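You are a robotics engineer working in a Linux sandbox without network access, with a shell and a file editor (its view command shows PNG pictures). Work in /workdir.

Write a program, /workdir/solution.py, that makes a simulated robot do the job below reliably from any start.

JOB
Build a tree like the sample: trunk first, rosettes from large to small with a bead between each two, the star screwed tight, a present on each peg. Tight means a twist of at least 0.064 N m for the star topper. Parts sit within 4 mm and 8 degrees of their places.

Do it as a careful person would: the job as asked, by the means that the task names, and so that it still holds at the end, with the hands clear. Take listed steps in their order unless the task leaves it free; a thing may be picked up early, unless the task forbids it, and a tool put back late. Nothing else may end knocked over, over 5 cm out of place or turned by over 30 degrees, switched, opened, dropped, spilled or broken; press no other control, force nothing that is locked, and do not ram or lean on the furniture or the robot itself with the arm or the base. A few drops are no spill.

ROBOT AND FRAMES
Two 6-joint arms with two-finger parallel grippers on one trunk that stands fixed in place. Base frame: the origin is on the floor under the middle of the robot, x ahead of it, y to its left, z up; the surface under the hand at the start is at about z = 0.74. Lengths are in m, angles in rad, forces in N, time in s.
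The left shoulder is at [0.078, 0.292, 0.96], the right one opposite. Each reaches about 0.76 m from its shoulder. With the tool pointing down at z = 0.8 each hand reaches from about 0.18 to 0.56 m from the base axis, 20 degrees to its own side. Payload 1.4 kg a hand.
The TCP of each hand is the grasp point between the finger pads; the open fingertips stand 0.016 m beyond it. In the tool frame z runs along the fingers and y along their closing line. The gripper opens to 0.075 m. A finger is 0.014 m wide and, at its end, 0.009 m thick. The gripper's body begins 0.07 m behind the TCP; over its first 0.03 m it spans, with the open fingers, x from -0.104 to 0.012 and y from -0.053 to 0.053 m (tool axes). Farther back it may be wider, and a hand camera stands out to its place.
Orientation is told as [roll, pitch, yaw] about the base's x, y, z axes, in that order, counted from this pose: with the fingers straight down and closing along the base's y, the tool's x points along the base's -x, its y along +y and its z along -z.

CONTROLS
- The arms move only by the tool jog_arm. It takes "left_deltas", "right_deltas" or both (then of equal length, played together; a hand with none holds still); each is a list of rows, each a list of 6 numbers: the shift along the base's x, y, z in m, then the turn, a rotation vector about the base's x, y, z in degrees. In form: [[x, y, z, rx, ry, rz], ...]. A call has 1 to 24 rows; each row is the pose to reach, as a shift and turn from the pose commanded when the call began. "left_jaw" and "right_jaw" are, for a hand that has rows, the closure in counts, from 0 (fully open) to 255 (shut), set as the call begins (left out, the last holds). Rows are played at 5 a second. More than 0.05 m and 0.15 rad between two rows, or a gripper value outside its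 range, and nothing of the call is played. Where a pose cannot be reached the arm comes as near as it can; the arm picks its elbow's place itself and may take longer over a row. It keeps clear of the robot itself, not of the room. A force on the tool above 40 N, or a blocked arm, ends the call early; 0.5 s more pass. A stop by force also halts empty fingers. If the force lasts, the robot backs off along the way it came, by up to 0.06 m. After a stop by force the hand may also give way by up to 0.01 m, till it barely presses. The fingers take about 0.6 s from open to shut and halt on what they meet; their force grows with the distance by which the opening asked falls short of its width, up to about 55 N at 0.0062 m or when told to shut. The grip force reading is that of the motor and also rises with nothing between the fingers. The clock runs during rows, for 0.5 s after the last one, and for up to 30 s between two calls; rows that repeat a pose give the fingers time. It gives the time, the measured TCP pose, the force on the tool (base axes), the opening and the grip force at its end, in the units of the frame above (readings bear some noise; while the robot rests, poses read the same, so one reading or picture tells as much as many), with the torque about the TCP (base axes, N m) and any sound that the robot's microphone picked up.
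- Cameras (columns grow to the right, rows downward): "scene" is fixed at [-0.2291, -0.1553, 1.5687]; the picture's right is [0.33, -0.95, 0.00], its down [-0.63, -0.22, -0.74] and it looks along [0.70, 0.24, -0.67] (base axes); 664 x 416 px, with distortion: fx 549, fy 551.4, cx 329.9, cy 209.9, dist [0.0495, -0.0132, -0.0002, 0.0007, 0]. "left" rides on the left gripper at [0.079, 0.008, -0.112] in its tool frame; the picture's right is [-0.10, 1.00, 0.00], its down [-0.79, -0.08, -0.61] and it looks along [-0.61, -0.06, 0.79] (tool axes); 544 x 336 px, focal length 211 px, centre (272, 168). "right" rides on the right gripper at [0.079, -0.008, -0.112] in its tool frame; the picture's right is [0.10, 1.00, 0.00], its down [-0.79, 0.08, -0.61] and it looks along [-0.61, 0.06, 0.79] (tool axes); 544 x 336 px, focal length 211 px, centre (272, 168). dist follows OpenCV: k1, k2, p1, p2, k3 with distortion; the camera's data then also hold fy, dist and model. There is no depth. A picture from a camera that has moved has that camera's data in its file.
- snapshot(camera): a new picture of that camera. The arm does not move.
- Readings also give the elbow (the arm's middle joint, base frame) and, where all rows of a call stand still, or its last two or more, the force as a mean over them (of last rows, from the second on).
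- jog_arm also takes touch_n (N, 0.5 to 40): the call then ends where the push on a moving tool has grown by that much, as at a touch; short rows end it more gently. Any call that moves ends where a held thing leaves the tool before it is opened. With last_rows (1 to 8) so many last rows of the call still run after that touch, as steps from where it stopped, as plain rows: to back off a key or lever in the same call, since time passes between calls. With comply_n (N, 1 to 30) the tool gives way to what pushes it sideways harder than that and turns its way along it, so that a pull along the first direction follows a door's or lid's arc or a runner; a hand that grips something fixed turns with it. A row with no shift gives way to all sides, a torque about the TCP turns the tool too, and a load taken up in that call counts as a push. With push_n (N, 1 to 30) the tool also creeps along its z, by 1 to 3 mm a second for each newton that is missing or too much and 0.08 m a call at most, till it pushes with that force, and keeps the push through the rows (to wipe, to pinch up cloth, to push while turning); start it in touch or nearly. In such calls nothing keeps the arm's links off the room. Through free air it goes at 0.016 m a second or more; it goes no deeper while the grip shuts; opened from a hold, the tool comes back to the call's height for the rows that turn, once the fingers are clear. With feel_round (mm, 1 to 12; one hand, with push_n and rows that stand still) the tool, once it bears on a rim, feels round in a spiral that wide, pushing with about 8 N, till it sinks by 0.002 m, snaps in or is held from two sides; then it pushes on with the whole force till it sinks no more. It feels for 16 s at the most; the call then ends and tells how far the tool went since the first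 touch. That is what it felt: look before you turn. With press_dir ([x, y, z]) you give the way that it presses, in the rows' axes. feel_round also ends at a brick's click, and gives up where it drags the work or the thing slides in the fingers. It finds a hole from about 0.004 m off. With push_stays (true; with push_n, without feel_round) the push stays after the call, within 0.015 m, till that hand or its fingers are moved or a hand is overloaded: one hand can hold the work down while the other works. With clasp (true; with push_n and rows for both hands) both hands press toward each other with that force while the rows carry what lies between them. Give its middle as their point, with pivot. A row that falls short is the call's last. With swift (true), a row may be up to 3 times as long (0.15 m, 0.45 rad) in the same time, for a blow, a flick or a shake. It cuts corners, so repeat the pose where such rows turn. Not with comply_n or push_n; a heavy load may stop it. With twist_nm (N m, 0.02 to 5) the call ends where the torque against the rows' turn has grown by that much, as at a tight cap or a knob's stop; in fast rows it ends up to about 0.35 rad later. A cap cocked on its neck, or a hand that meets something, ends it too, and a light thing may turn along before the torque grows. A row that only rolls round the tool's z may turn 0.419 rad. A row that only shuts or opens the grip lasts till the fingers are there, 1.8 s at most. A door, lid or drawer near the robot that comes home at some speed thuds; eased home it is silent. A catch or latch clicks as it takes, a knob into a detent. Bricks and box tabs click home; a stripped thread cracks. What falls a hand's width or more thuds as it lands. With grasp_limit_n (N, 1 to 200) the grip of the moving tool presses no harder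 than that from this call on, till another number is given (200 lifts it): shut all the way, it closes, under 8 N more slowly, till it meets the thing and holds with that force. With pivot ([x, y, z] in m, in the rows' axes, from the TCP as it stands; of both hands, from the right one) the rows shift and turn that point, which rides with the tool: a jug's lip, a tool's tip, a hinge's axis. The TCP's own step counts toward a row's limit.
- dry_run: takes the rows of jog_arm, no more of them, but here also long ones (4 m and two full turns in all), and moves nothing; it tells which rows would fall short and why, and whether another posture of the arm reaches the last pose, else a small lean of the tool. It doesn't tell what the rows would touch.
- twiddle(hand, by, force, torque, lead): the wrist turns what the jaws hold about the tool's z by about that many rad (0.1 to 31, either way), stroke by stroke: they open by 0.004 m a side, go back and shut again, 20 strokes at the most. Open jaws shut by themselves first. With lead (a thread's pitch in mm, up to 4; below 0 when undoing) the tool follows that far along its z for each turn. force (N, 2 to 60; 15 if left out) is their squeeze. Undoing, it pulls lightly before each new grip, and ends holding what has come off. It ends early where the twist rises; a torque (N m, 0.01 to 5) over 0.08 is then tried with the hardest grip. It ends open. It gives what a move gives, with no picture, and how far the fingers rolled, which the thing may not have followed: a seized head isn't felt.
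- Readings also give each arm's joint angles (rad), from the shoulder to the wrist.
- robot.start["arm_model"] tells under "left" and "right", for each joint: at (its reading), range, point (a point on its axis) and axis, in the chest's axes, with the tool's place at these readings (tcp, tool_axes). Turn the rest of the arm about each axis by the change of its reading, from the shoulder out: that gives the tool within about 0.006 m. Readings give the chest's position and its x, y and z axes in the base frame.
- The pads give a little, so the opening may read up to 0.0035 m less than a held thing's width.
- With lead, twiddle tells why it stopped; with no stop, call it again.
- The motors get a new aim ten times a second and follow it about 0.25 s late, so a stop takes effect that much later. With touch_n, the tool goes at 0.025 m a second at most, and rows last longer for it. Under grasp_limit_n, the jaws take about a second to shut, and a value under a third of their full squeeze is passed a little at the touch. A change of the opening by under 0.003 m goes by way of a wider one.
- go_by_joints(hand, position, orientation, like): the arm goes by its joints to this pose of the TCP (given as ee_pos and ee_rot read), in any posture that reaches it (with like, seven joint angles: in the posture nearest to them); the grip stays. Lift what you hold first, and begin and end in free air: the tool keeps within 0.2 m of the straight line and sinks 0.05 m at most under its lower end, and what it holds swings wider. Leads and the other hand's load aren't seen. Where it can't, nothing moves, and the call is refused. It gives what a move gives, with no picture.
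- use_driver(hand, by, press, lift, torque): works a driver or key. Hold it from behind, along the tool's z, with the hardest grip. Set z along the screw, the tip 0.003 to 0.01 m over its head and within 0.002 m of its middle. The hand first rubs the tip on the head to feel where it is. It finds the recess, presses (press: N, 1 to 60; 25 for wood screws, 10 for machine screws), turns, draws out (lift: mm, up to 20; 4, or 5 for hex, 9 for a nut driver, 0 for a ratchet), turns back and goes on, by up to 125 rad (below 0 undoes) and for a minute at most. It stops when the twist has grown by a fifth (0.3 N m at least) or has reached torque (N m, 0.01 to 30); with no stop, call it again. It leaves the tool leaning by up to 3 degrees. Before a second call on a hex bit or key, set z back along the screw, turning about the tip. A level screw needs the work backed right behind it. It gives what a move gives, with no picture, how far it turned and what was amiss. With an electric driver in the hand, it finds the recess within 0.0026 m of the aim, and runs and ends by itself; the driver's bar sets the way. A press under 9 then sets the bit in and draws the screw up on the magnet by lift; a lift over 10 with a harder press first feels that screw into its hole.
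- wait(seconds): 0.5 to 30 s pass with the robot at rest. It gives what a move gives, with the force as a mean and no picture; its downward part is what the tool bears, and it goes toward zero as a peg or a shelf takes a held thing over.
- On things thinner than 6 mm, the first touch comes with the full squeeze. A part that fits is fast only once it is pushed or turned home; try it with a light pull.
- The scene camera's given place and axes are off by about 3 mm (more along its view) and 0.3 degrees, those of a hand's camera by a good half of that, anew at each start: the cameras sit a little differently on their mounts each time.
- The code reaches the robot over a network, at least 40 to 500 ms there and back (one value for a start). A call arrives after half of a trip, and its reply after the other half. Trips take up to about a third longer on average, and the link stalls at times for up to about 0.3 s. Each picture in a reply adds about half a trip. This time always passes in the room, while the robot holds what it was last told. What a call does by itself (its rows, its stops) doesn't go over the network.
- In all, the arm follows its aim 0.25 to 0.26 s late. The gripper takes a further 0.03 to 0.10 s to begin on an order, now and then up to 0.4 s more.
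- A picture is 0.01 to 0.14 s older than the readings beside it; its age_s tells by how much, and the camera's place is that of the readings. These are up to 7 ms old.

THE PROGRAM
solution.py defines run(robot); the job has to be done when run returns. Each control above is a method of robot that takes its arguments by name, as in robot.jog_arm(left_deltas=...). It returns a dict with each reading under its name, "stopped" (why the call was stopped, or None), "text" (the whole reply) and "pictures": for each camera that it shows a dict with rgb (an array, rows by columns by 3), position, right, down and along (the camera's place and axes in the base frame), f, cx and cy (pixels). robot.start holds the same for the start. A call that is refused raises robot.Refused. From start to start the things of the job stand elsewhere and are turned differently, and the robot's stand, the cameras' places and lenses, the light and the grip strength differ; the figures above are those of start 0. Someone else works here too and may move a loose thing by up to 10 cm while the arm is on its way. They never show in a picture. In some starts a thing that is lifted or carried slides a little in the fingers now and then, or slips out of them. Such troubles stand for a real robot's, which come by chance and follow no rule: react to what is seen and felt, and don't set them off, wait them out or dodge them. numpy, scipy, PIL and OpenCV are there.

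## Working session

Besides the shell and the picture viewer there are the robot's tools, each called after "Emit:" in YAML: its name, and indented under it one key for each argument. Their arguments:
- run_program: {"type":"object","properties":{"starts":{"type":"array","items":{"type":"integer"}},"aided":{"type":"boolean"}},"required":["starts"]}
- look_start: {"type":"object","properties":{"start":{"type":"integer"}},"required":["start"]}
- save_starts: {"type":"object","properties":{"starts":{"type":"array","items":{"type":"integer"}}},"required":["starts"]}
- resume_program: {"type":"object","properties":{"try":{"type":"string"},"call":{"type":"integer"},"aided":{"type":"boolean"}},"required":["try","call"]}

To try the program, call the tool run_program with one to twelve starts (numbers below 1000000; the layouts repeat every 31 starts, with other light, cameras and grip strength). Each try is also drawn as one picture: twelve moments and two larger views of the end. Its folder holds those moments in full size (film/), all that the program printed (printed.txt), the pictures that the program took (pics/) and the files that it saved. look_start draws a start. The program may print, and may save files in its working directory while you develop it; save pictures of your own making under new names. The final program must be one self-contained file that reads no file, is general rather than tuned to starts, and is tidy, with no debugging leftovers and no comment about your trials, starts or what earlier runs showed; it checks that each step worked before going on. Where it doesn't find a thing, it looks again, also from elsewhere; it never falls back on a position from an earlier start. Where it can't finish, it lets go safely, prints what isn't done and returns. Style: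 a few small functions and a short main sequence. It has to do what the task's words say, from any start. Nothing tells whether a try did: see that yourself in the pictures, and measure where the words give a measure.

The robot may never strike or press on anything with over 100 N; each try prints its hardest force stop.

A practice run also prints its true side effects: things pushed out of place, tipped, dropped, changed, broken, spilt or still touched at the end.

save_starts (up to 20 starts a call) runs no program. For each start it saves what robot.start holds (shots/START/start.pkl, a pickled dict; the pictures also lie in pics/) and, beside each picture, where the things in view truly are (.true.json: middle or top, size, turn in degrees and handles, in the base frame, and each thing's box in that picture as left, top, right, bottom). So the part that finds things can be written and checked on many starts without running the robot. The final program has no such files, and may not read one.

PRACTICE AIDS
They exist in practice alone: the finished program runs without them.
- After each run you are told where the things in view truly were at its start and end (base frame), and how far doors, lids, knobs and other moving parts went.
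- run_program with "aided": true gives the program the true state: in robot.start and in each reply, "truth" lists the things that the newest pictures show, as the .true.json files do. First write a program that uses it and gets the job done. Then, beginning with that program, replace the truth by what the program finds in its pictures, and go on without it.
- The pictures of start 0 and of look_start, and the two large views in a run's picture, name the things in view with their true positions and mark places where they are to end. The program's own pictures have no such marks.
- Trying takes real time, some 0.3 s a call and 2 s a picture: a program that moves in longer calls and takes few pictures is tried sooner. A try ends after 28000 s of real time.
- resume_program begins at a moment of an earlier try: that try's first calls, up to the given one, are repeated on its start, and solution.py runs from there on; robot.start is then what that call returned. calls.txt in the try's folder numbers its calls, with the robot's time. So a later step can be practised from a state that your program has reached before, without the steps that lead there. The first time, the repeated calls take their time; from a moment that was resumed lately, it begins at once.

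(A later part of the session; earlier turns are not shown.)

```bash
cd /workdir; cat src/p5_job.py
```

```text
MOST_LEAN, LEAST_GAP, TWIST = 7, -0.005, 0.12
TILTS = (47, 44, 50, 40, 53, 35, 56, 30, 59, 25)
# Tilts and rolls at the limit of the reach, where the hand needs more room beside things than above them.
FAR_GRIPS, FAR_MARGINS = tuple(itertools.product(range(57, 69), (16, 22, 28, 35))), (0, 0, 0.005, -0.003)
# Where the left hand looks from (x, y, z, yaw, tilt): over the whole table, and closer, counted from the stand.
OVERVIEWS = ((.27, .15, 1.04, -5, 8), (.34, .17, 1.06, -15, 33), (.32, .36, 1.05, 8, 22))
CLOSER_VIEWS = ((-.06, .17, .97, -25, 22), (-.12, .33, .97, 0, 15), (-.3, .24, 1.0, 0, 0))
TAPS = np.array([(-0.5, 0), (-1.5, 0), (-1, 1.5), (-1, -1.5), (0.7, 0), (-2.5, 0)]) / 1000


@dataclass
class Grasp:
    """A way to take a part from the table. A roll swings the camera off the table, for a longer reach."""
    side: str
    thing: Thing
    yaw: float
    tilt: float
    width: float
    roll: float = 0.0
    gap: float = -1.0
    merit: float = -1.0

    @property
    def opening(self):
        return min(self.width + (0.045 if self.thing.kind == "star" else 0.018 if self.roll else 0.022), FULL_OPENING)

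    def pose(self, foot=None):
        foot = self.thing.pose.p if foot is None else foot
        corner = foot + UP * (GRIP_HEIGHTS[self.thing.kind] + (0.002 if self.roll else 0)) + GRIP_DEPTH * heading(self.yaw)
        return Pose.aimed(corner, self.yaw, self.tilt, PAD_CORNER, self.roll)

    def hover(self):
        rise = self.thing.height - GRIP_HEIGHTS[self.thing.kind] + 0.014
        return self.pose().shifted(UP * rise - 0.015 * heading(self.yaw - self.roll))


@dataclass
class Hold:
    """A part in a hand; `grip` is its pose in the tool's axes, `place` the part as it is to end."""
    side: str
    thing: Thing
    grip: Pose
    width: float
    taken_at: float
    roll: float
    lean: float = 0.0
    place: Thing = None

    @property
    def tilt(self):
        return np.degrees(np.arccos(-self.grip.R[2, 2]))

    @property
    def lean_on_table(self):
        """A hand at its longest reach leaves a part a little steeper than it took it, to keep its camera clear."""
        return -4.0 if self.roll else 0.0

    @property
    def shape(self):
        return SHAPES["star's foot" if self.thing.kind == "star" else self.thing.kind]

    def tool_for(self, foot, yaw, tilt=None):
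        """The tool's pose that puts the part's foot there; with a tilt, the part has turned upright between the pads."""
        if tilt is None:
            return Pose.aimed(foot, yaw, self.tilt + self.lean, self.grip.p, self.roll)
        pads = UP * (GRIP_HEIGHTS[self.thing.kind] + 0.005)
        return Pose.aimed(foot + pads, yaw, tilt, self.grip.world(pads))

    def spheres(self):
        thing, rim = self.thing, self.thing.radius - 0.01
        if thing.kind == "rosette":
            spheres = [(*(rim * heading(angle) + UP * 0.008), 0.011) for angle in range(0, 360, 20)]
        else:
            spheres = [(0, 0, z, thing.radius) for z in (thing.radius * 0.8, thing.height - thing.radius * 0.8)]
        return np.array([(*self.grip.world(np.array(sphere[:3])), sphere[3]) for sphere in spheres])


class Job:
    def __init__(self, robot):
        self.hands, self.bench = Hands(robot), Bench()
        self.arms = self.hands.calibrations
        self.hold = self.unsure = None
        self.moves_left = 7

    def holds(self, side):
        return self.hold is not None and self.hold.side == side

    # Getting about

    def space(self, side, opening=None, things=None, alone=False):
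        columns = self.bench.columns(self.bench.things() if things is None else things)
        load = self.hold.spheres() if self.holds(side) else None
        return Space(self.arms[side], columns, self.hands.opening(side) if opening is None else opening, load,
                     None if alone else self.hands.spheres(OTHER[side]))

    def go(self, side, goal, opening=None):
        way = self.space(side, opening).route(self.hands.pose(side), goal)
        if way is None and not self.holds(OTHER[side]):
            self.park(OTHER[side], detour=False)
            way = self.space(side, opening).route(self.hands.pose(side), goal)
        if way is None:
            raise Trouble(f"the {side} arm has no free way")
        self.hands.move(side, *[pose for via in way[:-1] for pose in (via, via)], goal, opening=opening)
        self.hands.rest(side)
        self.hands.trust_reading(side, 0.6)

    def side_pose(self, side, x, y, z, yaw, tilt, origin=np.zeros(3)):
        """A pose given for the left hand, mirrored for the right one and kept off the robot and the wall."""
        point = np.array([max(origin[0] + x, 0.27), min(origin[1] + y * OUTWARD[side], self.bench.wall - 0.11), z])
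        return Pose.aimed(point, yaw * OUTWARD[side], tilt)

    def park(self, side, detour=True):
        goal = self.side_pose(side, 0.35, 0.38, 1.11, 15, 43)
        if detour:
            self.go(side, goal)
        else:
            self.hands.move(side, *self.space(side).route(self.hands.pose(side), goal) or [])

    def make_room(self, side, *poses, margin=0.03):
        """Parks the other arm if it is near any of these poses."""
        if any(self.space(side).gap(pose) < min(margin, self.space(side, alone=True).gap(pose)) for pose in poses):
            self.park(OTHER[side])

    def looks(self, views, inward, origin=np.zeros(3)):
        """A picture from each of these views that each hand can get to."""
        for (x, y, *rest), side in itertools.product(views, SIDES):
            goal = self.side_pose(side, x, y - inward, *rest, origin)
            if self.space(side, FULL_OPENING, alone=True).gap(goal) > 0.01:
                self.make_room(side, goal, margin=0.005)
                self.go(side, goal, FULL_OPENING)
                yield self.hands.snap(side)

    def survey(self, inward=0.0):
        """Maps the table from both hands and the scene camera, and looks closer if a part is missing."""
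        pictures = [*self.looks(OVERVIEWS, inward), self.hands.snap("scene")]
        if not self.bench.stand and not self.bench.calibrate(self.hands.calibrations, pictures):
            raise Trouble("the stand is not to be seen")
        self.bench.update(pictures)
        if not self.bench.all_found():
            self.bench.update([*pictures, *self.looks(CLOSER_VIEWS, inward, self.bench.stand.p)])

    # Taking and leaving parts

    def tilt_at_rod(self, side, kind):
        """The least tilt with which a hand brings a part over the rod."""
        corner = self.bench.stand.p + UP * (GRIP_HEIGHTS[kind] + HOVER + 0.01)
        return next((tilt for tilt in range(20, 90)
                     if self.arms[side].room(Pose.aimed(corner, radial(side, corner), tilt, PAD_CORNER)) > 0.014), 90)

    def grasps(self, thing, side, things, to_rod):
        """Ways for one hand to take a part among these things, each with its merit."""
        outward = radial(side, thing.pose.p)
        far = thing.kind == "present" and np.linalg.norm((thing.pose.p - arm_base(side))[:2]) > 0.69
        offsets = sorted(range(-39, 40, 3) if far else range(-90, 91, 10), key=abs)
        headings = [(outward + off, 2 * RADII[thing.kind], abs(off) * 2e-5) for off in offsets]
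        if thing.kind == "star":
            plate = bearing(thing.pose.R[:, 0])
            headings = [(plate + quarter + off, 0.048 if quarter % 180 else 0.010,
                         abs(off) * 1e-4 + (0.005 if quarter % 180 else 0))
                        for quarter in range(0, 360, 90) for off in (-16, -8, 0, 8, 16)]
        columns = self.bench.columns([other for other in things if other is not thing])
        needed = self.tilt_at_rod(side, thing.kind) if to_rod else 0
        for tilt, roll in [*itertools.product(TILTS, [0]), *(FAR_GRIPS if far else ())]:
            lean = max(needed - tilt, 0)
            for yaw, width, cost in headings if lean <= MOST_LEAN else []:
                grasp = Grasp(side, thing, yaw, tilt, width, roll * OUTWARD[side])
                space = Space(self.arms[side], columns + FAR_MARGINS if roll else columns, grasp.opening)
                grasp.gap = min(space.gap(grasp.pose()), space.gap(grasp.hover()))
                ease = np.interp(self.arms[side].room(grasp.pose()), (0, 0.015, 0.03, 0.08), (-0.015, -0.005, -0.002, 0))
                awkward = cost + abs(tilt - 46) * 1e-4 + lean * 1e-3 + (0.012 + roll * 1e-4 if roll else 0)
                grasp.merit = min(grasp.gap, 3 * grasp.gap, 0.012) + ease - awkward
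                yield grasp

    def best_grasp(self, candidates, sides=SIDES, things=None, to_rod=False):
        things = self.bench.things() if things is None else things
        grasps = (grasp for thing in candidates for side in sides for grasp in self.grasps(thing, side, things, to_rod))
        return max(grasps, key=lambda grasp: grasp.merit, default=None)

    def in_reach(self, thing, things, sides=SIDES, gap=0.004):
        grasps = (grasp for side in sides for grasp in self.grasps(thing, side, things, thing.kind != "present"))
        return any(grasp.gap > gap and not grasp.roll for grasp in grasps)

    def look_poses(self, grasp):
        """A pose from which the hand's camera looks down on the part, and the hover pose."""
        hover, foot, space = grasp.hover(), grasp.thing.pose.p, self.space(grasp.side, grasp.opening)
        highs = [hover.turned(hover.R[:, 1] * np.radians(angle), foot).shifted(UP * up - heading(grasp.yaw) * back)
                 for angle, up, back in itertools.product((22, 14, 7, 0), (.02, .04, .06), (.01, .03, .05, -.01))]
        return max(highs, key=lambda high: min(space.gap(high), 0.01, space.arm.room(high) / 2)), hover

    def close_look(self, grasp):
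        """The part's pose as the hand's camera finds it on the way to its hover pose, or None."""
        side, thing, pictures = grasp.side, grasp.thing, []
        for pose in self.look_poses(grasp):
            self.go(side, pose, grasp.opening)
            pictures.append(self.hands.snap(side))
            if locate(pictures[-1], SHAPES[thing.kind], thing.pose, 0.025, depth=0.006).support < 0.25:
                return None
        pose = thing.kind == "star" and star_pose(pictures, thing.pose.p, radius=0.02) or thing.pose
        return find_standing(pictures, SHAPES[thing.kind], pose)

    def pick(self, candidates, sides=SIDES, to_rod=False):
        for leeway in (0.01, 0.015, 0.025):
            grasp = self.best_grasp(candidates, sides, to_rod=to_rod)
            if grasp is None or grasp.gap < LEAST_GAP:
                raise Trouble("the part is not to be seen" if grasp is None else "no hand can get at the part")
            side, thing, planned = grasp.side, grasp.thing, grasp.thing.pose
            self.make_room(side, grasp.hover(), grasp.pose())
            seen = self.close_look(grasp)
            if seen is None:
                raise Trouble(f"the {thing.kind} is not where it was")
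            thing.pose = Pose(at_height(seen.p, TABLE), seen.R)
            turned = abs(wrap(bearing(seen.R[:, 0]) - bearing(planned.R[:, 0]), 180))
            reachable = self.arms[side].room(grasp.pose(seen.p)) > 0.001
            if np.linalg.norm(seen.p - planned.p) < leeway and turned < 12 and reachable:
                return self.take(grasp, seen)
            candidates, sides = [thing], [side]
        raise Trouble("the part does not stay put")

    def back_off(self, grasp, why):
        self.hands.set_fingers(grasp.side, grasp.opening)
        for _ in range(2):
            self.hands.move(grasp.side, grasp.hover())
            self.hands.trust_reading(grasp.side)
        raise Trouble(why)

    def take(self, grasp, seen):
        side, thing, goal = grasp.side, grasp.thing, grasp.pose(seen.p)
        above = goal.shifted(UP * 0.006)
        self.hands.move(side, goal.shifted(UP * 0.018), above, step=0.012)
        if np.linalg.norm(self.hands.pose(side).p - above.p) < 0.018:
            self.hands.trust_reading(side, 0.7)
            self.hands.move(side, goal, step=0.003)
            self.hands.settle(side, goal, (0.0025, 0.003) if thing.height > 0.02 else (0.002, 0.0012))
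        if self.hands.pose(side).world(PAD_CORNER)[2] > goal.world(PAD_CORNER)[2] + 0.0065:
            self.back_off(grasp, f"the hand does not get down to the {thing.kind}")
        width = self.hands.set_fingers(side, 0, GRIP_FORCE)
        tool = self.hands.pose(side)
        if abs(width - grasp.width + 0.001) > (0.009 if grasp.roll else 0.005):
            self.back_off(grasp, f"the fingers closed to {width * 1000:.0f} mm on the {thing.kind}")
        plate = tool.yaw + (90 if grasp.width > 0.04 else 0)
        grip = Pose.upright(seen.p, plate).seen_from(tool)
        grip.p[1] = goal.local(seen.p)[1]
        self.hold = Hold(side, thing, grip, width, grasp.yaw, grasp.roll)
        self.bench.loose.remove(thing)
        lifted = goal.shifted(UP * 0.03)
        self.hands.move(side, above, lifted if self.arms[side].room(lifted) > 0.015 else grasp.hover(), step=0.015)

    def part_from(self):
        """Notes that the part has left the hand; if it had a place to go to, it may be there."""
        self.hold, self.unsure = None, self.hold.place
        if self.unsure:
            self.bench.placed.append(self.unsure)

    def let_go(self, up=0.012, back=0.025):
        """Opens the fingers and draws the hand this far clear of the part."""
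        side, thing, width = self.hold.side, self.hold.thing, self.hold.width
        self.part_from()
        self.hands.set_fingers(side, min(width + (0.04 if thing.kind == "star" else 0.014), FULL_OPENING))
        here = self.hands.aim(side)
        self.hands.play(side, [here.shifted(UP * up - heading(here.yaw) * (RADII[thing.kind] + back))], step=0.015)

    def find_grip(self):
        """Sees through the hand's own camera how the part lies in the fingers now; returns the picture, or None."""
        hold, picture = self.hold, self.hands.snap(self.hold.side)
        fit = locate(picture, hold.shape, picture.tool.carrying(hold.grip), 0.014, behind="dark")
        if fit.support < 0.4:
            return None
        hold.grip = Pose(picture.tool.local(fit.pose.p), hold.grip.R)
        return picture

    def free_spot(self, takers):
        """A place and heading to stand the held part, where one of `takers` can get it with the tree built."""
        side, thing, others = self.hold.side, self.hold.thing, self.bench.loose
        later, columns = [*others, *self.bench.whole_tree()], self.bench.columns(self.bench.things())
        hull = cv2.convexHull(self.bench.table.astype(np.float32))
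        spots = [np.array([x, y, TABLE]) for x in np.arange(0.3, 0.7, 0.02) for y in np.arange(-0.5, 0.5, 0.02)
                 if cv2.pointPolygonTest(hull, (x, y), True) > 0]
        room = gaps_to_columns(np.c_[spots, np.full(len(spots), thing.radius)], self.bench.columns(later))
        needed = filter(None, (self.best_grasp([other], to_rod=other.kind != "present") for other in others))
< truncated lines 282-353 >
...ies in range(1, 5):
            offset = self.offset_from(pin, shape)
            top = None if offset is None else self.foot() - offset
            if offset is not None and np.linalg.norm(offset[:2]) < 0.003:
                break
            over = pin.p + UP * (HOVER + 0.004 * tries) if top is None else top + UP * HOVER
            self.hands.move(hold.side, hold.tool_for(over, yaw), step=0.005)
            self.hands.trust_reading(hold.side, 0.6)
        if top is None:
            raise Trouble(f"the cameras do not show the {hold.thing.kind} over its pin")
        goal = hold.tool_for(top + UP * 0.004, yaw)
        self.hands.move(hold.side, goal, step=0.004)
        self.hands.settle(hold.side, goal, (0.0007, 0.003), hold.grip.p)
        return top

    def sink(self, top, yaw, depth):
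        """Lowers the part onto a pin, lifting it and trying a little aside where it catches; True once it is that deep."""
        hold, way = self.hold, []
        for ahead, aside in TAPS:
            spot, level = top + ahead * heading(yaw) + aside * heading(yaw + 90), self.foot()[2]
            way = [at_height(spot, level + 0.004)] * 2 if way else []
            while True:
                way.append(at_height(spot, level - 0.008))
                self.hands.move(hold.side, *(hold.tool_for(point, yaw) for point in way), step=0.003)
                if self.foot()[2] < top[2] - depth:
                    return True
                if self.foot()[2] > level - 0.002:
                    break
                way, level = [], self.foot()[2]
        return False

    def enter(self, pin, shape, yaw, depth):
        """Lines the held part up and sinks it onto a pin, looking anew where it won't go; returns the pin's top."""
        for _ in range(3):
            top = self.line_up(pin, shape, yaw)
            if self.sink(top, yaw, depth):
                return top
            self.hands.move(self.hold.side, self.hold.tool_for(top + UP * HOVER, yaw), step=0.004)
            self.hands.trust_reading(self.hold.side, 0.6)
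        raise Trouble(f"the {self.hold.thing.kind} does not go onto its pin")

    def onto_rod(self, depth):
        """Carries the held part to the rod and sinks it that deep; returns the rod's tip and the hand's heading."""
        hold, tip = self.hold, self.bench.stand.p
        yaw, hold.place = radial(hold.side, tip), self.bench.whole_tree()[len(self.bench.tree)]
        hold.lean = np.clip(self.tilt_at_rod(hold.side, hold.thing.kind) - hold.tilt, 0, MOST_LEAN + 2)
        over = hold.tool_for(tip + UP * HOVER, yaw)
        self.make_room(hold.side, over)
        self.go(hold.side, over.shifted(UP * 0.012))
        self.hands.move(hold.side, over, step=0.006)
        self.watch(OTHER[hold.side], tip + UP * 0.01, [4])
        return self.enter(self.bench.stand, bare_rod(self.bench.stack_top), yaw, depth), yaw

    def thread(self):
        """Slips the held part onto the rod and guides it down onto the stack."""
        hold, seat = self.hold, self.bench.stack_top
        tip, yaw = self.onto_rod(min(0.02, ROD_TOP - seat - 0.008))
        tilts = (hold.tilt + hold.lean, max(hold.tilt + hold.lean, 59 if ROD_TOP - seat > 0.085 else 0))
        space = self.space(hold.side, hold.width + 0.014, alone=True)
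        space.load, start = None, self.foot()[2]
        way = [hold.tool_for(at_height(tip, z), yaw, np.interp(start - z, (0, 0.05), tilts))
               for z in np.arange(seat + 0.003 + tip[2] - ROD_TOP, start, 0.008)[::-1]]
        way = way[:7] + list(itertools.takewhile(lambda pose: space.gap(pose) > 0.001, way[7:]))
        self.make_room(hold.side, *way, margin=0.005)
        self.hands.play(hold.side, way)
        self.let_go()
        self.check_seat(hold.side, at_height(tip, seat + tip[2] - ROD_TOP))

    def shows_seated(self, side, foot):
        """True if this hand's camera finds the unsure part standing there."""
        self.hands.rest(side)
        shape = SHAPES["star's foot" if self.unsure.kind == "star" else self.unsure.kind]
        picture = self.hands.snap(side)
        blob = search_shape(picture, shape, Pose.upright(foot), 0.012)
        fit = fit_shape(picture, shape, blob.pose, 0.012)
        return blob.support + fit.support > 0.9 and np.linalg.norm(fit.pose.p - foot) < 0.008

    def check_seat(self, side, foot):
        if not self.shows_seated(side, foot):
            raise Trouble(f"the {self.unsure.kind} does not show in its place")
        self.unsure = None

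    def settle_doubt(self):
        """Looks with each hand whether the unsure part is in its place, and strikes it off if not."""
        part = self.unsure
        for side in sorted(SIDES, key=lambda side: np.linalg.norm(part.middle - arm_base(side))):
            self.park(OTHER[side])
            self.watch(side, part.middle, [4] if part.middle[2] > 0.9 else [15, 22, 30])
            if self.shows_seated(side, part.pose.p):
                break
        else:
            self.bench.placed.remove(part)
        self.unsure = None

    def peg_heading(self, side, peg):
        """The heading from which the hand has most room at a peg."""
        hold, space = self.hold, self.space(side, self.hold.width + 0.014, alone=True)
        space.load, seat, outward = None, at_height(peg.p, DECK), radial(side, peg.p)
        return max(outward + np.arange(-90, 91, 5), key=lambda yaw: -abs(yaw - outward) * 5e-5 + min(
            0.012, *(space.gap(hold.tool_for(seat + shift, yaw)) for shift in (0, UP * 0.025, UP * 0.012 - heading(yaw) * 0.04))))

    def fit_on_peg(self):
        """Sets the held present onto the peg on its arm's side."""
        hold, peg = self.hold, self.bench.peg(self.hold.side)
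        yaw = self.peg_heading(hold.side, peg)
        hold.place = Thing("present", Pose.upright(at_height(peg.p, DECK)), RADII["present"])
        over = hold.tool_for(peg.p + UP * HOVER + 0.004 * unit(at_height(peg.p - self.bench.stand.p, 0)), yaw)
        self.make_room(hold.side, over)
        self.go(hold.side, over.shifted(UP * 0.02))
        self.hands.move(hold.side, over, step=0.006)
        self.watch(OTHER[hold.side], peg.p + UP * 0.005, [15, 22, 30])
        top = self.enter(peg, SHAPES["peg"], yaw, 0.006)
        seat = at_height(self.foot(), top[2] - PEG_HEIGHT)
        self.hands.move(hold.side, hold.tool_for(seat - UP * 0.004, yaw), step=0.003)
        self.let_go()
        self.check_seat(hold.side, seat)

    # The star

    def swing(self, side, axis, degrees, drift=np.zeros(3), **options):
        """Turns the hand about an upright axis, which shifts by `drift` in a quarter turn."""
        start, angles = self.hands.aim(side), np.linspace(0, degrees, int(abs(degrees) / 6) + 2)[1:]
        way = (start.turned(UP * np.radians(angle), axis).shifted(drift * abs(angle) / 90) for angle in angles)
        return self.hands.play(side, itertools.takewhile(lambda pose: self.arms[side].room(pose) > 0.012, way), **options)

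    def start_star(self):
        """Sets the held star onto the thread and gives it its first turn."""
        hold = self.hold
        self.onto_rod(0.003)
        axis, yaw = self.foot(), self.hands.aim(hold.side).yaw
        self.hands.move(hold.side, hold.tool_for(axis - UP * 0.003, yaw))
        self.park(OTHER[hold.side])
        self.swing(hold.side, axis, -45)
        plate = bearing(self.hands.pose(hold.side).carrying(hold.grip).R[:, 0])
        hold.place.pose = Pose.upright(at_height(self.bench.stand.p, ROD_TOP - 0.007), plate)
        self.let_go(up=0.03, back=0.005)

    def at_star(self, side, foot, yaw, clear=0.0):
        """The pose that grips the star on the rod from this heading, or stands that far clear of it."""
        centre, widest = foot + UP * 0.049, radial(side, foot) + 55
        tilt = next((tilt for tilt in (70, 80) if self.arms[side].room(Pose.aimed(centre, widest, tilt)) > 0.02), 88)
        return Pose.aimed(centre + clear * (UP - heading(yaw)), yaw, tilt)

    def find_star(self, side):
        """The foot of the star on the rod as this arm reckons it, seen from both ends of a stroke."""
        star, pictures = self.bench.tree[-1], []
        for off in (-45, 45):
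            self.go(side, self.at_star(side, star.pose.p, radial(side, star.pose.p) + off, 0.035), FULL_OPENING)
            pictures.append(self.hands.snap(side))
        fits = [locate(picture, SHAPES["star"], star.pose, 0.015, 0.008) for picture in pictures]
        if min(fit.support for fit in fits) < 0.3:
            raise Trouble("the star does not show on the rod")
        return triangulate(pictures, [fit.pose.p for fit in fits], star.pose.p[2])

    def stroke(self, side, foot, drift):
        """Takes the star anew and gives it a quarter turn.

        Returns whether the twist stopped it, and how far the rod held the hand off its way."""
        star, middle = self.bench.tree[-1], radial(side, foot)
        yaw = middle + 10 + wrap(bearing(star.pose.R[:, 0]) - middle - 10, 90)
        goal = self.at_star(side, foot, yaw)
        clear = [self.at_star(side, foot, angle, 0.03) for angle in np.linspace(self.hands.aim(side).yaw, yaw, 4)]
        self.hands.move(side, *clear, clear[-1], goal.shifted(UP * 0.008), goal, angle=0.145)
        self.hands.settle(side, goal, (0.0015, 0.002), np.zeros(3))
        width = self.hands.set_fingers(side, 0, GRIP_FORCE)
        stop = self.swing(side, foot, middle - 45 - yaw, drift, twist_nm=TWIST) if width > 0.005 else None
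        end = self.hands.pose(side)
        strain = at_height(end.p - self.hands.aim(side).p, 0)
        self.hands.set_fingers(side, FULL_OPENING)
        self.hands.move(side, self.at_star(side, foot, end.yaw, 0.03), step=0.015)
        if width <= 0.005:
            raise Trouble("the fingers did not meet the star")
        star.pose = Pose.upright(star.pose.p, end.yaw + (90 if width > 0.03 else 0))
        return stop is not None and "torque" in stop, strain

    def screw_star(self):
        """Turns the star down till strokes in a row end on the twist; it takes more of them to believe an early end.

        The stand is loose and walks under a sideways push, so each stroke gives way to the strain of the last."""
        if len(self.bench.tree) < len(TREE):
            self.fetch("star")
            self.start_star()
        self.unsure = self.bench.tree[-1]
        side = min(SIDES, key=lambda side: np.linalg.norm(self.bench.stand.p - arm_base(side)))
        self.park(OTHER[side])
        drift, strain, stops = np.zeros(3), np.zeros(3), 0
        for count in range(40):
            if count % 9 == 0 or np.linalg.norm(strain) > 0.0035:
                foot = self.find_star(side)
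            stopped, strain = self.stroke(side, foot, drift)
            drift, stops = drift + 0.7 * strain, stops + 1 if stopped else 0
            if stops >= (2 if count > 20 else 3):
                self.unsure = None
                return
        raise Trouble("the star turns without getting tight")

    # The steps of the job

    def parts(self, kind, radius=None):
        return [thing for thing in self.bench.loose if thing.matches(kind, radius)]

    def fetch(self, kind, radius=None):
        if not self.hold:
            self.pick(self.parts(kind, radius), to_rod=True)

    def gets_hidden(self, thing):
        """True for a part that can be had now, but not once the tree has grown."""
        if self.in_reach(thing, self.bench.tree_before(thing)):
            return False
        now, later = (self.best_grasp([thing], things=things).gap for things in (None, self.bench.tree_before(thing)))
        return now > max(later + 0.001, LEAST_GAP) and later < 0.004

    def bring_forward(self):
        """Moves parts out from behind the stand, as long as there are tries left for that."""
        while self.moves_left and (hidden := list(filter(self.gets_hidden, self.bench.loose))):
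            self.moves_left -= 1
            self.pick(hidden)
            self.set_down(*self.free_spot(SIDES))

    def stack(self, level):
        """Puts the part of this level onto the rod, unless it is there."""
        if len(self.bench.tree) > level:
            return
        if self.hold and not self.hold.place:
            self.put_back()
        if not self.hold:
            self.bring_forward()
        self.fetch(*TREE[level])
        self.thread()

    def pick_present(self, sides):
        """Takes a present with the hand on its peg's side if that is easy, else with any hand."""
        presents = sorted(self.parts("present"), key=lambda thing: -thing.pose.p[1])
        pairs = zip(presents, sides) if len(presents) == len(sides) else itertools.product(presents, sides)
        grasp = max((self.best_grasp([thing], [side]) for thing, side in pairs), key=lambda g: g.merit, default=None)
        self.pick(*(([grasp.thing], [grasp.side]) if grasp and grasp.merit > 0.001 else (presents, SIDES)))

    def give_present(self, count):
        """Brings the presents on the pegs up to this count, passing one across the table if need be."""
        sides = self.bench.free_pegs()
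        if len(SIDES) - len(sides) >= count:
            return
        if not self.hold:
            self.pick_present(sides)
        if self.hold.side not in sides or self.hold.roll:
            present = self.hold.thing
            self.set_down(*self.free_spot(sides))
            self.pick([present], sides)
        self.fit_on_peg()

    def recover(self, count):
        """Gets back to a known state after the `count`-th trouble of a step."""
        if self.hold and self.hands.opening(self.hold.side) < self.hold.width - 0.005:
            self.part_from()
        if self.hold and count % 2:
            return
        if self.hold:
            self.put_back()
        self.survey(0.02 * (count % 3))
        if self.unsure:
            self.settle_doubt()

    def attempt(self, step):
        for count in range(10):
            try:
                if count:
                    self.recover(count)
                step()
                return True
            except Trouble as trouble:
                print(f"Trouble: {trouble}.")
        return False

    def withdraw(self):
        if self.hold:
            self.put_back()
        for side in SIDES:
            self.park(side)


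def run(robot):
    job = Job(robot)
    steps = [("finding the work", job.survey),
             *((f"the {kind} ({radius * 2000:.0f} mm)", functools.partial(job.stack, level))
               for level, (kind, radius) in enumerate(TREE[:-1])),
             ("screwing the star tight", job.screw_star), ("finding the pegs", job.survey),
             ("the first present", functools.partial(job.give_present, 1)),
             ("the second present", functools.partial(job.give_present, 2))]
    while steps and job.attempt(steps[0][1]):
        del steps[0]
    job.attempt(job.withdraw)
    print("Not done: " + ", ".join(name for name, _ in steps) if steps else "The tree is built.")
```

```bash
cd /workdir; sed -n 278,358p src/p5_job.py
```

```text
        spots = [np.array([x, y, TABLE]) for x in np.arange(0.3, 0.7, 0.02) for y in np.arange(-0.5, 0.5, 0.02)
                 if cv2.pointPolygonTest(hull, (x, y), True) > 0]
        room = gaps_to_columns(np.c_[spots, np.full(len(spots), thing.radius)], self.bench.columns(later))
        needed = filter(None, (self.best_grasp([other], to_rod=other.kind != "present") for other in others))
        lanes = [self.arms[grasp.side].spheres(grasp.pose(), grasp.opening) for grasp in needed]
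        for margin, k in itertools.product((0.008, 0.004, 0.001), np.argsort(-room)[:np.sum(room > 0.015)]):
            trial = Thing(thing.kind, Pose.upright(spots[k]), thing.radius)
            column = np.array([[*spots[k][:2], thing.radius, TABLE + thing.height]])
            if any(gaps_to_columns(lane, column).min() < margin for lane in lanes):
                continue
            for yaw in radial(side, spots[k]) + np.array([0, -20, 20, -40, 40, -60, 60]):
                leave = Grasp(side, trial, yaw, self.hold.tilt + self.hold.lean_on_table, self.hold.width, self.hold.roll)
                space = Space(self.arms[side], columns, leave.opening)
                if (min(space.gap(leave.pose()), space.gap(leave.hover())) > margin and space.arm.room(leave.hover()) > 0.015
                        and self.in_reach(trial, later, takers, margin)):
                    return spots[k], yaw
        raise Trouble("there is no free place on the table")

    def set_down(self, spot, yaw):
        hold = self.hold
        hold.lean, hold.place = hold.lean_on_table, None
        goal = hold.tool_for(spot, yaw)
        over = max(goal.shifted(UP * 0.04), goal.shifted(UP * 0.025 - 0.015 * heading(yaw)),
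                   key=lambda pose: min(self.arms[hold.side].room(pose), 0.015))
        self.make_room(hold.side, goal, over)
        self.go(hold.side, over)
        self.find_grip()
        self.hands.move(hold.side, *(hold.tool_for(spot + UP * up, yaw) for up in (0.01, -0.002)), step=0.008)
        hold.thing.pose = Pose.upright(spot, bearing(self.hands.pose(hold.side).carrying(hold.grip).R[:, 0]))
        self.bench.loose.append(hold.thing)
        self.let_go(up=hold.thing.height - GRIP_HEIGHTS[hold.thing.kind] + 0.014, back=0)

    def put_back(self):
        self.set_down(self.hold.thing.pose.p, self.hold.taken_at)

    # Fitting parts onto the rod and the pegs

    def watch(self, side, point, elevations):
        """Brings one hand's camera to where it sees a point from beside the other hand."""
        space, worker = self.space(side, FULL_OPENING), self.hands.pose(OTHER[side])
        if self.hold:
            load = self.hold.spheres()
            space.other_arm = np.vstack([space.other_arm, np.c_[worker.world(load[:, :3]), load[:, 3]]])
        views = []
        for off, distance, elevation in itertools.product(range(-40, 41, 10), (.25, .28, .31), elevations):
            yaw = radial(side, point) + off
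            camera = point + distance * (UP * np.tan(np.radians(elevation)) - heading(yaw))
            pose = Pose.aimed(camera, yaw, 60 - elevation, CAMERA)
            sight = np.c_[np.linspace(camera, point, 30)[10:-3], np.zeros(17)]
            views.append((min(space.gap(pose), 0.025) + np.clip(gaps_to_columns(sight, space.columns).min(), 0, 0.012)
                          + 0.02 * abs(np.sin(np.radians(yaw - worker.yaw))) - 0.02 * distance - abs(off) * 3e-5, pose))
        pose = max(views, key=lambda view: view[0])[1]
        if np.linalg.norm(pose.p - self.hands.pose(side).p) > 0.012 or self.hands.opening(side) < 0.07:
            self.go(side, pose, FULL_OPENING)

    def offset_from(self, pin, shape):
        """The held part's foot as seen from the top of a pin by both hands' cameras; None if they don't show both."""
        hold, own = self.hold, self.find_grip()
        if own is None:
            return None
        part, other = own.tool.carrying(hold.grip), self.hands.snap(OTHER[hold.side])
        foot = locate(other, hold.shape, part, 0.012, 0.005, "dark")
        tops = [locate(picture, shape, pin, 0.012, 0.004, "green", lean=0.015) for picture in (own, other)]
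        if min(foot.support, *(top.support for top in tops)) < 0.3:
            return None
        near, far = (unit(cross(top.pose.p - picture.pose.p, UP)) for top, picture in zip(tops, (own, other)))
        rise, apart = unit(cross(far, pin.p - other.pose.p)), foot.pose.p - tops[1].pose.p
        return np.linalg.solve([near, far, rise], [near @ (part.p - tops[0].pose.p), far @ apart, rise @ apart])

    def foot(self):
        return self.hands.pose(self.hold.side).world(self.hold.grip.p)

    def line_up(self, pin, shape, yaw):
        """Brings the held part just over a pin; returns the pin's top as the carrying arm reckons it."""
        hold, top = self.hold, None
        for tries in range(1, 5):
            offset = self.offset_from(pin, shape)
            top = None if offset is None else self.foot() - offset
            if offset is not None and np.linalg.norm(offset[:2]) < 0.003:
                break
            over = pin.p + UP * (HOVER + 0.004 * tries) if top is None else top + UP * HOVER
```

```bash
cd /workdir; cat src/p4_rig.py; cat dev/mk.sh; cat dev/debug.py
```

```text
class Trouble(Exception):
    """A step did not work; the message says what was seen or felt."""


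class Hands:
    """The robot, moved in true poses. It tracks where each arm was told to be."""

    def __init__(self, robot):
        self.robot, self.state = robot, robot.start
        self.calibrations = {name: Calibration(name) for name in (*SIDES, "scene")}
        self.told = {side: self.read(side) for side in SIDES}

    def read(self, side):
        angles = self.state[side + "_ee_rot"]
        return Pose(np.array(self.state[side + "_ee_pos"]), Rotation.from_euler("xyz", angles).as_matrix() @ TOOL_DOWN)

    def pose(self, side):
        return self.calibrations[side].true(self.read(side))

    def aim(self, side):
        return self.calibrations[side].true(self.told[side])

    def opening(self, side):
        return self.state[side + "_gripper_width"]

    def spheres(self, side):
        return self.calibrations[side].spheres(self.pose(side), self.opening(side))

    def snap(self, name):
        data = self.robot.snapshot(camera=name)["pictures"][name]
        hand = (self.read(name), self.opening(name)) if name in SIDES else ()
        return self.calibrations[name].correct(Picture(name, data, *hand))

    def play(self, side, poses, step=0.04, angle=0.13, opening=None, **options):
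        """Moves through the poses; returns why the arm stopped short of the last, if it did."""
        rows = [self.told[side]]
        for pose in poses:
            for row in rows[-1].steps_to(self.calibrations[side].reading(pose), step, angle):
                rows += paced(side, rows[-1], row)
        if opening is not None:
            options[side + "_jaw"] = int(np.clip(round(255 * (1 - opening / FULL_OPENING)), 0, 255))
        for first in range(1, len(rows), 24):
            told, batch = self.told[side], rows[first:first + 24]
            deltas = [np.r_[row.p - told.p, np.degrees(turn_vector(row.R @ told.R.T))].tolist() for row in batch]
            self.state = self.robot.jog_arm(**{side + "_deltas": deltas}, **options)
            stop = self.state["stopped"] or next((key for key in self.state if "out of reach" in key), None)
            self.told[side] = self.read(side) if stop else batch[-1]
            if stop:
                return stop
        return None

    def move(self, side, *poses, **options):
        stop = self.play(side, poses, **options)
        if stop:
            raise Trouble(f"the {side} arm stopped: {stop}")

    def rest(self, side):
        aim = self.aim(side)
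        self.move(side, *[aim] * (3 if self.calibrations[side].room(aim) > 0.015 else 9))

    def trust_reading(self, side, share=1.0):
        """Takes a share of the arm's lag in free air as lasting, so that the next move makes up for it."""
        self.told[side] = self.told[side].toward(self.read(side), share)

    def settle(self, side, goal, tolerance, point=PAD_CORNER):
        """Nudges the arm till a point of the tool lies within (sideways, vertical) limits of its goal.

        A stretched arm answers a nudge late and too strongly."""
        room = self.calibrations[side].room(goal)
        gain = np.array([0.9, 0.9, 0.7]) * np.interp(room, (0.008, 0.025), (0.4, 1))
        for _ in range(5):
            if room < 0.015:
                self.rest(side)
            miss = self.pose(side).world(point) - goal.world(point)
            if np.linalg.norm(miss[:2]) < tolerance[0] and abs(miss[2]) < tolerance[1]:
                break
            self.told[side] = self.told[side].shifted(miss * gain)
            self.move(side, goal)

    def set_fingers(self, side, opening, force=None):
        options = {"grasp_limit_n": force} if force else {}
        self.play(side, [self.aim(side)] * (5 if force else 2), opening=opening, **options)
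        return self.opening(side)


class Bench:
    """What is known of the work: the stand, the sample, the loose parts and those in place."""

    def __init__(self):
        self.stand = self.sample = self.table = None
        self.wall, self.loose, self.placed = NEAREST_WALL, [], []

    @property
    def tree(self):
        return [part for part in self.placed if part.kind != "present"]

    @property
    def stack_top(self):
        return DECK + sum(part.height for part in self.tree)

    def peg(self, side):
        """The pose of the top of the peg on one arm's side."""
        tops = [self.stand.world(np.array([sign * PEG_OFFSET, 0, DECK + PEG_HEIGHT - ROD_TOP])) for sign in (-1, 1)]
        return Pose.upright(max(tops, key=lambda top: top[1] * OUTWARD[side]))

    def free_pegs(self):
        return [side for side in SIDES if all(np.linalg.norm(part.pose.p - self.peg(side).p) > 0.03 for part in self.placed)]

    def shift_stand(self, stand):
        for part in self.placed:
            part.pose = stand.carrying(part.pose.seen_from(self.stand))
        self.stand = stand

    def whole_tree(self):
        feet = DECK + np.cumsum([0] + [HEIGHTS[kind] for kind, _ in TREE])
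        return [Thing(kind, Pose.upright(at_height(self.stand.p, z)), radius) for (kind, radius), z in zip(TREE, feet)]

    def tree_before(self, thing):
        """The tree as it will stand when a part's last turn has come."""
        tree = self.whole_tree()
        return tree[:max((k for k, part in enumerate(TREE) if thing.matches(*part)), default=len(TREE))]

    def columns(self, things):
        """The robot's body, the room and the given things as upright cylinders (x, y, radius, top)."""
        columns = [(-99.84, 0, 100, 0.875), *((*arm_base(side)[:2], 0.07, 1.04) for side in SIDES)]
        if self.stand:
            deck = [(x, 0, .061) for x in (-.048, 0, .048)] + [(x, y, .025) for x in (-.083, .083) for y in (-.035, .035)]
            columns += [(*self.stand.world(np.array([x, y, 0]))[:2], radius, DECK) for x, y, radius in deck]
            columns += [(*self.stand.p[:2], 0.004, ROD_TOP), (0.4, self.wall + 100, 100, 2)]
            columns += [(*self.sample[:2], 0.11, 0.8), (*self.sample[:2], 0.06, 1.06)]
        for thing in things:
            top = thing.middle[2] + thing.height / 2
            if thing.kind == "rosette":
                columns.append((*thing.middle[:2], thing.radius, top - thing.height + PAPER_TOP))
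            columns.append((*thing.middle[:2], RADII[thing.kind], top))
        return np.array(columns)

    def things(self):
        return self.loose + self.placed

    def all_found(self):
        found = sorted(self.things(), key=lambda thing: (thing.kind, thing.radius))
        return len(found) == len(PARTS) and all(thing.matches(*part) for thing, part in zip(found, sorted(PARTS)))

    def may_be_loose(self, sighting):
        """False for what shows of the sample, of the parts in place, or of other work."""
        foot, ray = sighting.foot, sighting.picture.rays(sighting.pixel)
        hidden = any(np.linalg.norm(cross(part.middle - sighting.picture.pose.p, ray)) < part.height * 0.8
                     for part in self.placed)
        on_stand = np.all(np.abs(self.stand.local(foot)[:2]) < [0.11, 0.055])
        of_sample = np.linalg.norm((foot - self.sample)[:2] - [0.02, 0]) < 0.13 or foot[0] > self.sample[0]
        return not (hidden or on_stand or of_sample) and abs(foot[1] - self.stand.p[1]) < 0.58

    def sightings(self, pictures):
        return sharpened([s for picture in pictures for s in spot_parts(picture) if self.may_be_loose(s)])

    def calibrate(self, calibrations, pictures):
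        """Learns the arms' and cameras' errors from the first pictures; False if they don't show the stand."""
        sightings = [s for picture in pictures for s in spot_parts(picture)]
        guess_wrist_offsets(calibrations["left"], sightings, ["scene"])
        guess_wrist_offsets(calibrations["right"], sightings, ["scene", "left"])
        tips = [tip for picture in pictures if picture.name in SIDES for tip in spot_fingertips(picture)]
        adjust(calibrations, pictures, group_sightings(sightings, 0.025), tips, noise=1.5)
        for noise in (0.8, 0.3):
            self.stand = find_stand(pictures, DECK + 0.01)
            if not self.stand:
                return False
            self.sample = find_tree(pictures, self.stand.p[:2] + [0.2, -0.4], self.stand.p[:2] + [0.55, 0.4])
            self.wall = self.stand.p[1] + WALL_FROM_STAND
            adjust(calibrations, pictures, group_sightings(self.sightings(pictures), 0.02), tips, noise)
        return True

    def update(self, pictures):
        if self.stack_top < SHOULDER_OF_ROD - 0.03:
            self.shift_stand(find_stand(pictures, self.stack_top + 0.005) or self.stand)
        elif len(self.free_pegs()) == 2:
            axis = find_tree(pictures, self.stand.p[:2] - 0.11, self.stand.p[:2] + 0.11)
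            self.shift_stand(stand_from_pegs(pictures, axis, 0.007) or self.stand)
        self.loose = find_parts(pictures, self.sightings(pictures))
        if self.table is None:
            self.table = np.array([self.stand.p[:2], *(thing.pose.p[:2] for thing in self.loose)])
#!/bin/bash
# dev/mk.sh [extra files]: builds solution.py with the debug wrapper; "dev/mk.sh final" builds the clean one
cd /workdir
if [ "$1" = final ]; then cat src/p*.py > solution.py; else cat src/p*.py "$@" dev/debug.py > solution.py; fi
python -m py_compile solution.py && wc -l solution.py


# ---------------- development only ----------------
import pickle, time, traceback
np.set_printoptions(precision=1, suppress=True, linewidth=200)
_LOG = open("log.txt", "w"); _PICS = []; _FITS = []; _J = []
def _log(*a):
    t = _J[0].hands.state["time"] if _J else 0
    print("%6.1f" % t, *a, file=_LOG); _LOG.flush()
def print_both(*a):
    _log("PRINT", *a); __import__("builtins").print(*a)
_print = print
def print(*a, **k):
    if k: return _print(*a, **k)
    _log("PRINT", *a); _print(*a)
def _wrap(owner, name, after=None, before=None):
    f = getattr(owner, name) if not isinstance(owner, dict) else owner[name]
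    def g(*a, **k):
        if before: before(*a, **k)
        r = f(*a, **k)
        if after: after(r, *a, **k)
        return r
    if isinstance(owner, dict): owner[name] = g
    else: setattr(owner, name, g)
def _mm(v): return (np.asarray(v) * 1e3).round(1).tolist()
_wrap(Job, "__init__", lambda r, s, *a: _J.append(s))
class _Spy:
    def __init__(s, robot): s.r = robot; s.start = robot.start; s.n = 0; s.Refused = robot.Refused; s.truth = None
    def __getattr__(s, name):
        def call(**k):
            r = getattr(s.r, name)(**k); s.n += 1
            if name == "snapshot": s.last = r; s.truth = r.get("truth")
            if r.get("stopped") or r.get("heard") or any("reach" in x for x in r): _log("CALL", s.n, name, "stopped:", r.get("stopped"), "heard:", r.get("heard"), [x for x in r if "reach" in x])
            return r
        return call
def _snapped(p, s, name):
    p.n = len(_PICS)
    _PICS.append(dict(name=name, data=s.robot.last["pictures"][name], pose=(p.pose.p, p.pose.R), truth=s.robot.truth, call=s.robot.n,
                      state={a: b for a, b in s.state.items() if a not in ("pictures", "truth", "text")}))
_wrap(Hands, "snap", _snapped)
def _located(fit, picture, shape, pose, *a, **k):
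    if hasattr(picture, "n"):
        _FITS.append(dict(n=picture.n, shape=(shape.colours, shape.pieces, shape.shown), start=(pose.p, pose.R), fit=(fit.pose.p, fit.pose.R), support=fit.support))
        _log("   locate #%d" % picture.n, picture.name, shape.colours[-1], "sup %.2f" % fit.support, _mm(fit.pose.p - pose.p))
_wrap(globals(), "locate", _located)
def _lag(s, side): return _mm(s.read(side).p - s.told[side].p)
_wrap(Hands, "play", lambda r, s, side, poses, **k: _log("      play", s.robot.n, side[0], "at", _mm(s.pose(side).world(PAD_CORNER)), "yt %.0f %.0f" % (s.pose(side).yaw, s.pose(side).tilt), "lag", _lag(s, side), "w %.1f" % (s.opening(side) * 1e3), "F", s.state[side + "_wrist_force"], "Tz", s.state[side + "_wrist_torque"][2], r or ""))
_wrap(Job, "take", lambda r, s, g, seen: _log("took; width %.1f" % (s.hold.width * 1e3), "foot-corner", _mm(g.pose().R @ (s.hold.grip.p - PAD_CORNER))),
      lambda s, g, seen: _log("TAKE", g.thing.kind, "r%.0f" % (g.thing.radius * 1e3), g.side, "yaw%+.0f tilt %d roll %d gap %.0f room %.0f" % (wrap(g.yaw - radial(g.side, seen.p)), g.tilt, g.roll, g.gap * 1e3, s.arms[g.side].room(g.pose(seen.p)) * 1e3), _mm(seen.p), "call", s.hands.robot.n))
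_wrap(Job, "offset_from", lambda r, s, *a, **k: _log("offset NONE") if r is None else _log("offset", _mm(r), "top-pin", _mm(s.foot() - r - a[0].p)))
_wrap(Job, "find_star", lambda r, s, side: _log("FOUND STAR", side, _mm(r - s.bench.stand.p)))
_wrap(Job, "find_grip", lambda r, s: _log("grip", s.hold.thing.kind, r is not None, "%.2f" % _FITS[-1]["support"], _mm(_FITS[-1]["fit"][0] - _FITS[-1]["start"][0])))
_Z = []
def _sunk(r, s, top, *a, **k):
    _log("sink", s.hold.thing.kind, r, "lean %.0f" % s.hold.lean, "z:", " ".join("%.0f" % ((z - top[2]) * 1e3) for z in _Z))
_wrap(Job, "sink", _sunk, lambda *a, **k: _Z.clear())
_wrap(Hands, "move", lambda *a, **k: _Z.append(_J[0].foot()[2]) if _J[0].hold else None)
_wrap(Job, "set_down", lambda r, s, *a: _log("SET DOWN at", _mm(s.bench.loose[-1].pose.p)))
_wrap(Job, "shows_seated", lambda r, s, *a: _log("seat", s.unsure.kind, r, "sup %.2f" % _FITS[-1]["support"], _mm(_FITS[-1]["fit"][0] - _FITS[-1]["start"][0])))
_wrap(Job, "survey", lambda r, s, *a, **k: _log("SURVEY", len(_PICS), s.bench.all_found(), _mm(s.bench.stand.p), "yaw %.1f" % bearing(s.bench.stand.R[:, 0]), [(t.kind[:2], round(t.radius * 1e3), *np.round(t.pose.p[:2] * 1e3).astype(int).tolist()) for t in s.bench.loose]))
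_wrap(Job, "stroke", lambda r, s, *a: _log("stroke", r[0], "plate %.0f" % bearing(s.bench.tree[-1].pose.R[:, 0]), "w %.0f" % (_W[0] * 1e3), "Tz", _W[1], "strain", _mm(r[1][:2]), "drift", _mm(a[2][:2]), [(t["name"][:4], t["centre"], t["yaw"], t["tilt"]) for t in s.hands.state.get("truth", []) if t["name"] in ("star topper", "tree stand")]))
_W = [0, 0]
def _swung(r, s, side, *a, **k): _W[:] = s.hands.opening(side), s.hands.state[side + "_wrist_torque"][2]
_wrap(Job, "swing", _swung)
_run = run
def run(robot):
    try:
        _run(_Spy(robot))
    except Exception:
        _log(traceback.format_exc()); _print(traceback.format_exc()[-600:])
    finally:
        cal = {n: c.values for n, c in _J[0].hands.calibrations.items()}
        for d in _PICS: d["data"] = dict(d["data"], rgb=cv2.imencode(".png", d["data"]["rgb"])[1].tobytes())
        pickle.dump((_PICS, _FITS, cal), open("debug.pkl", "wb"))
```

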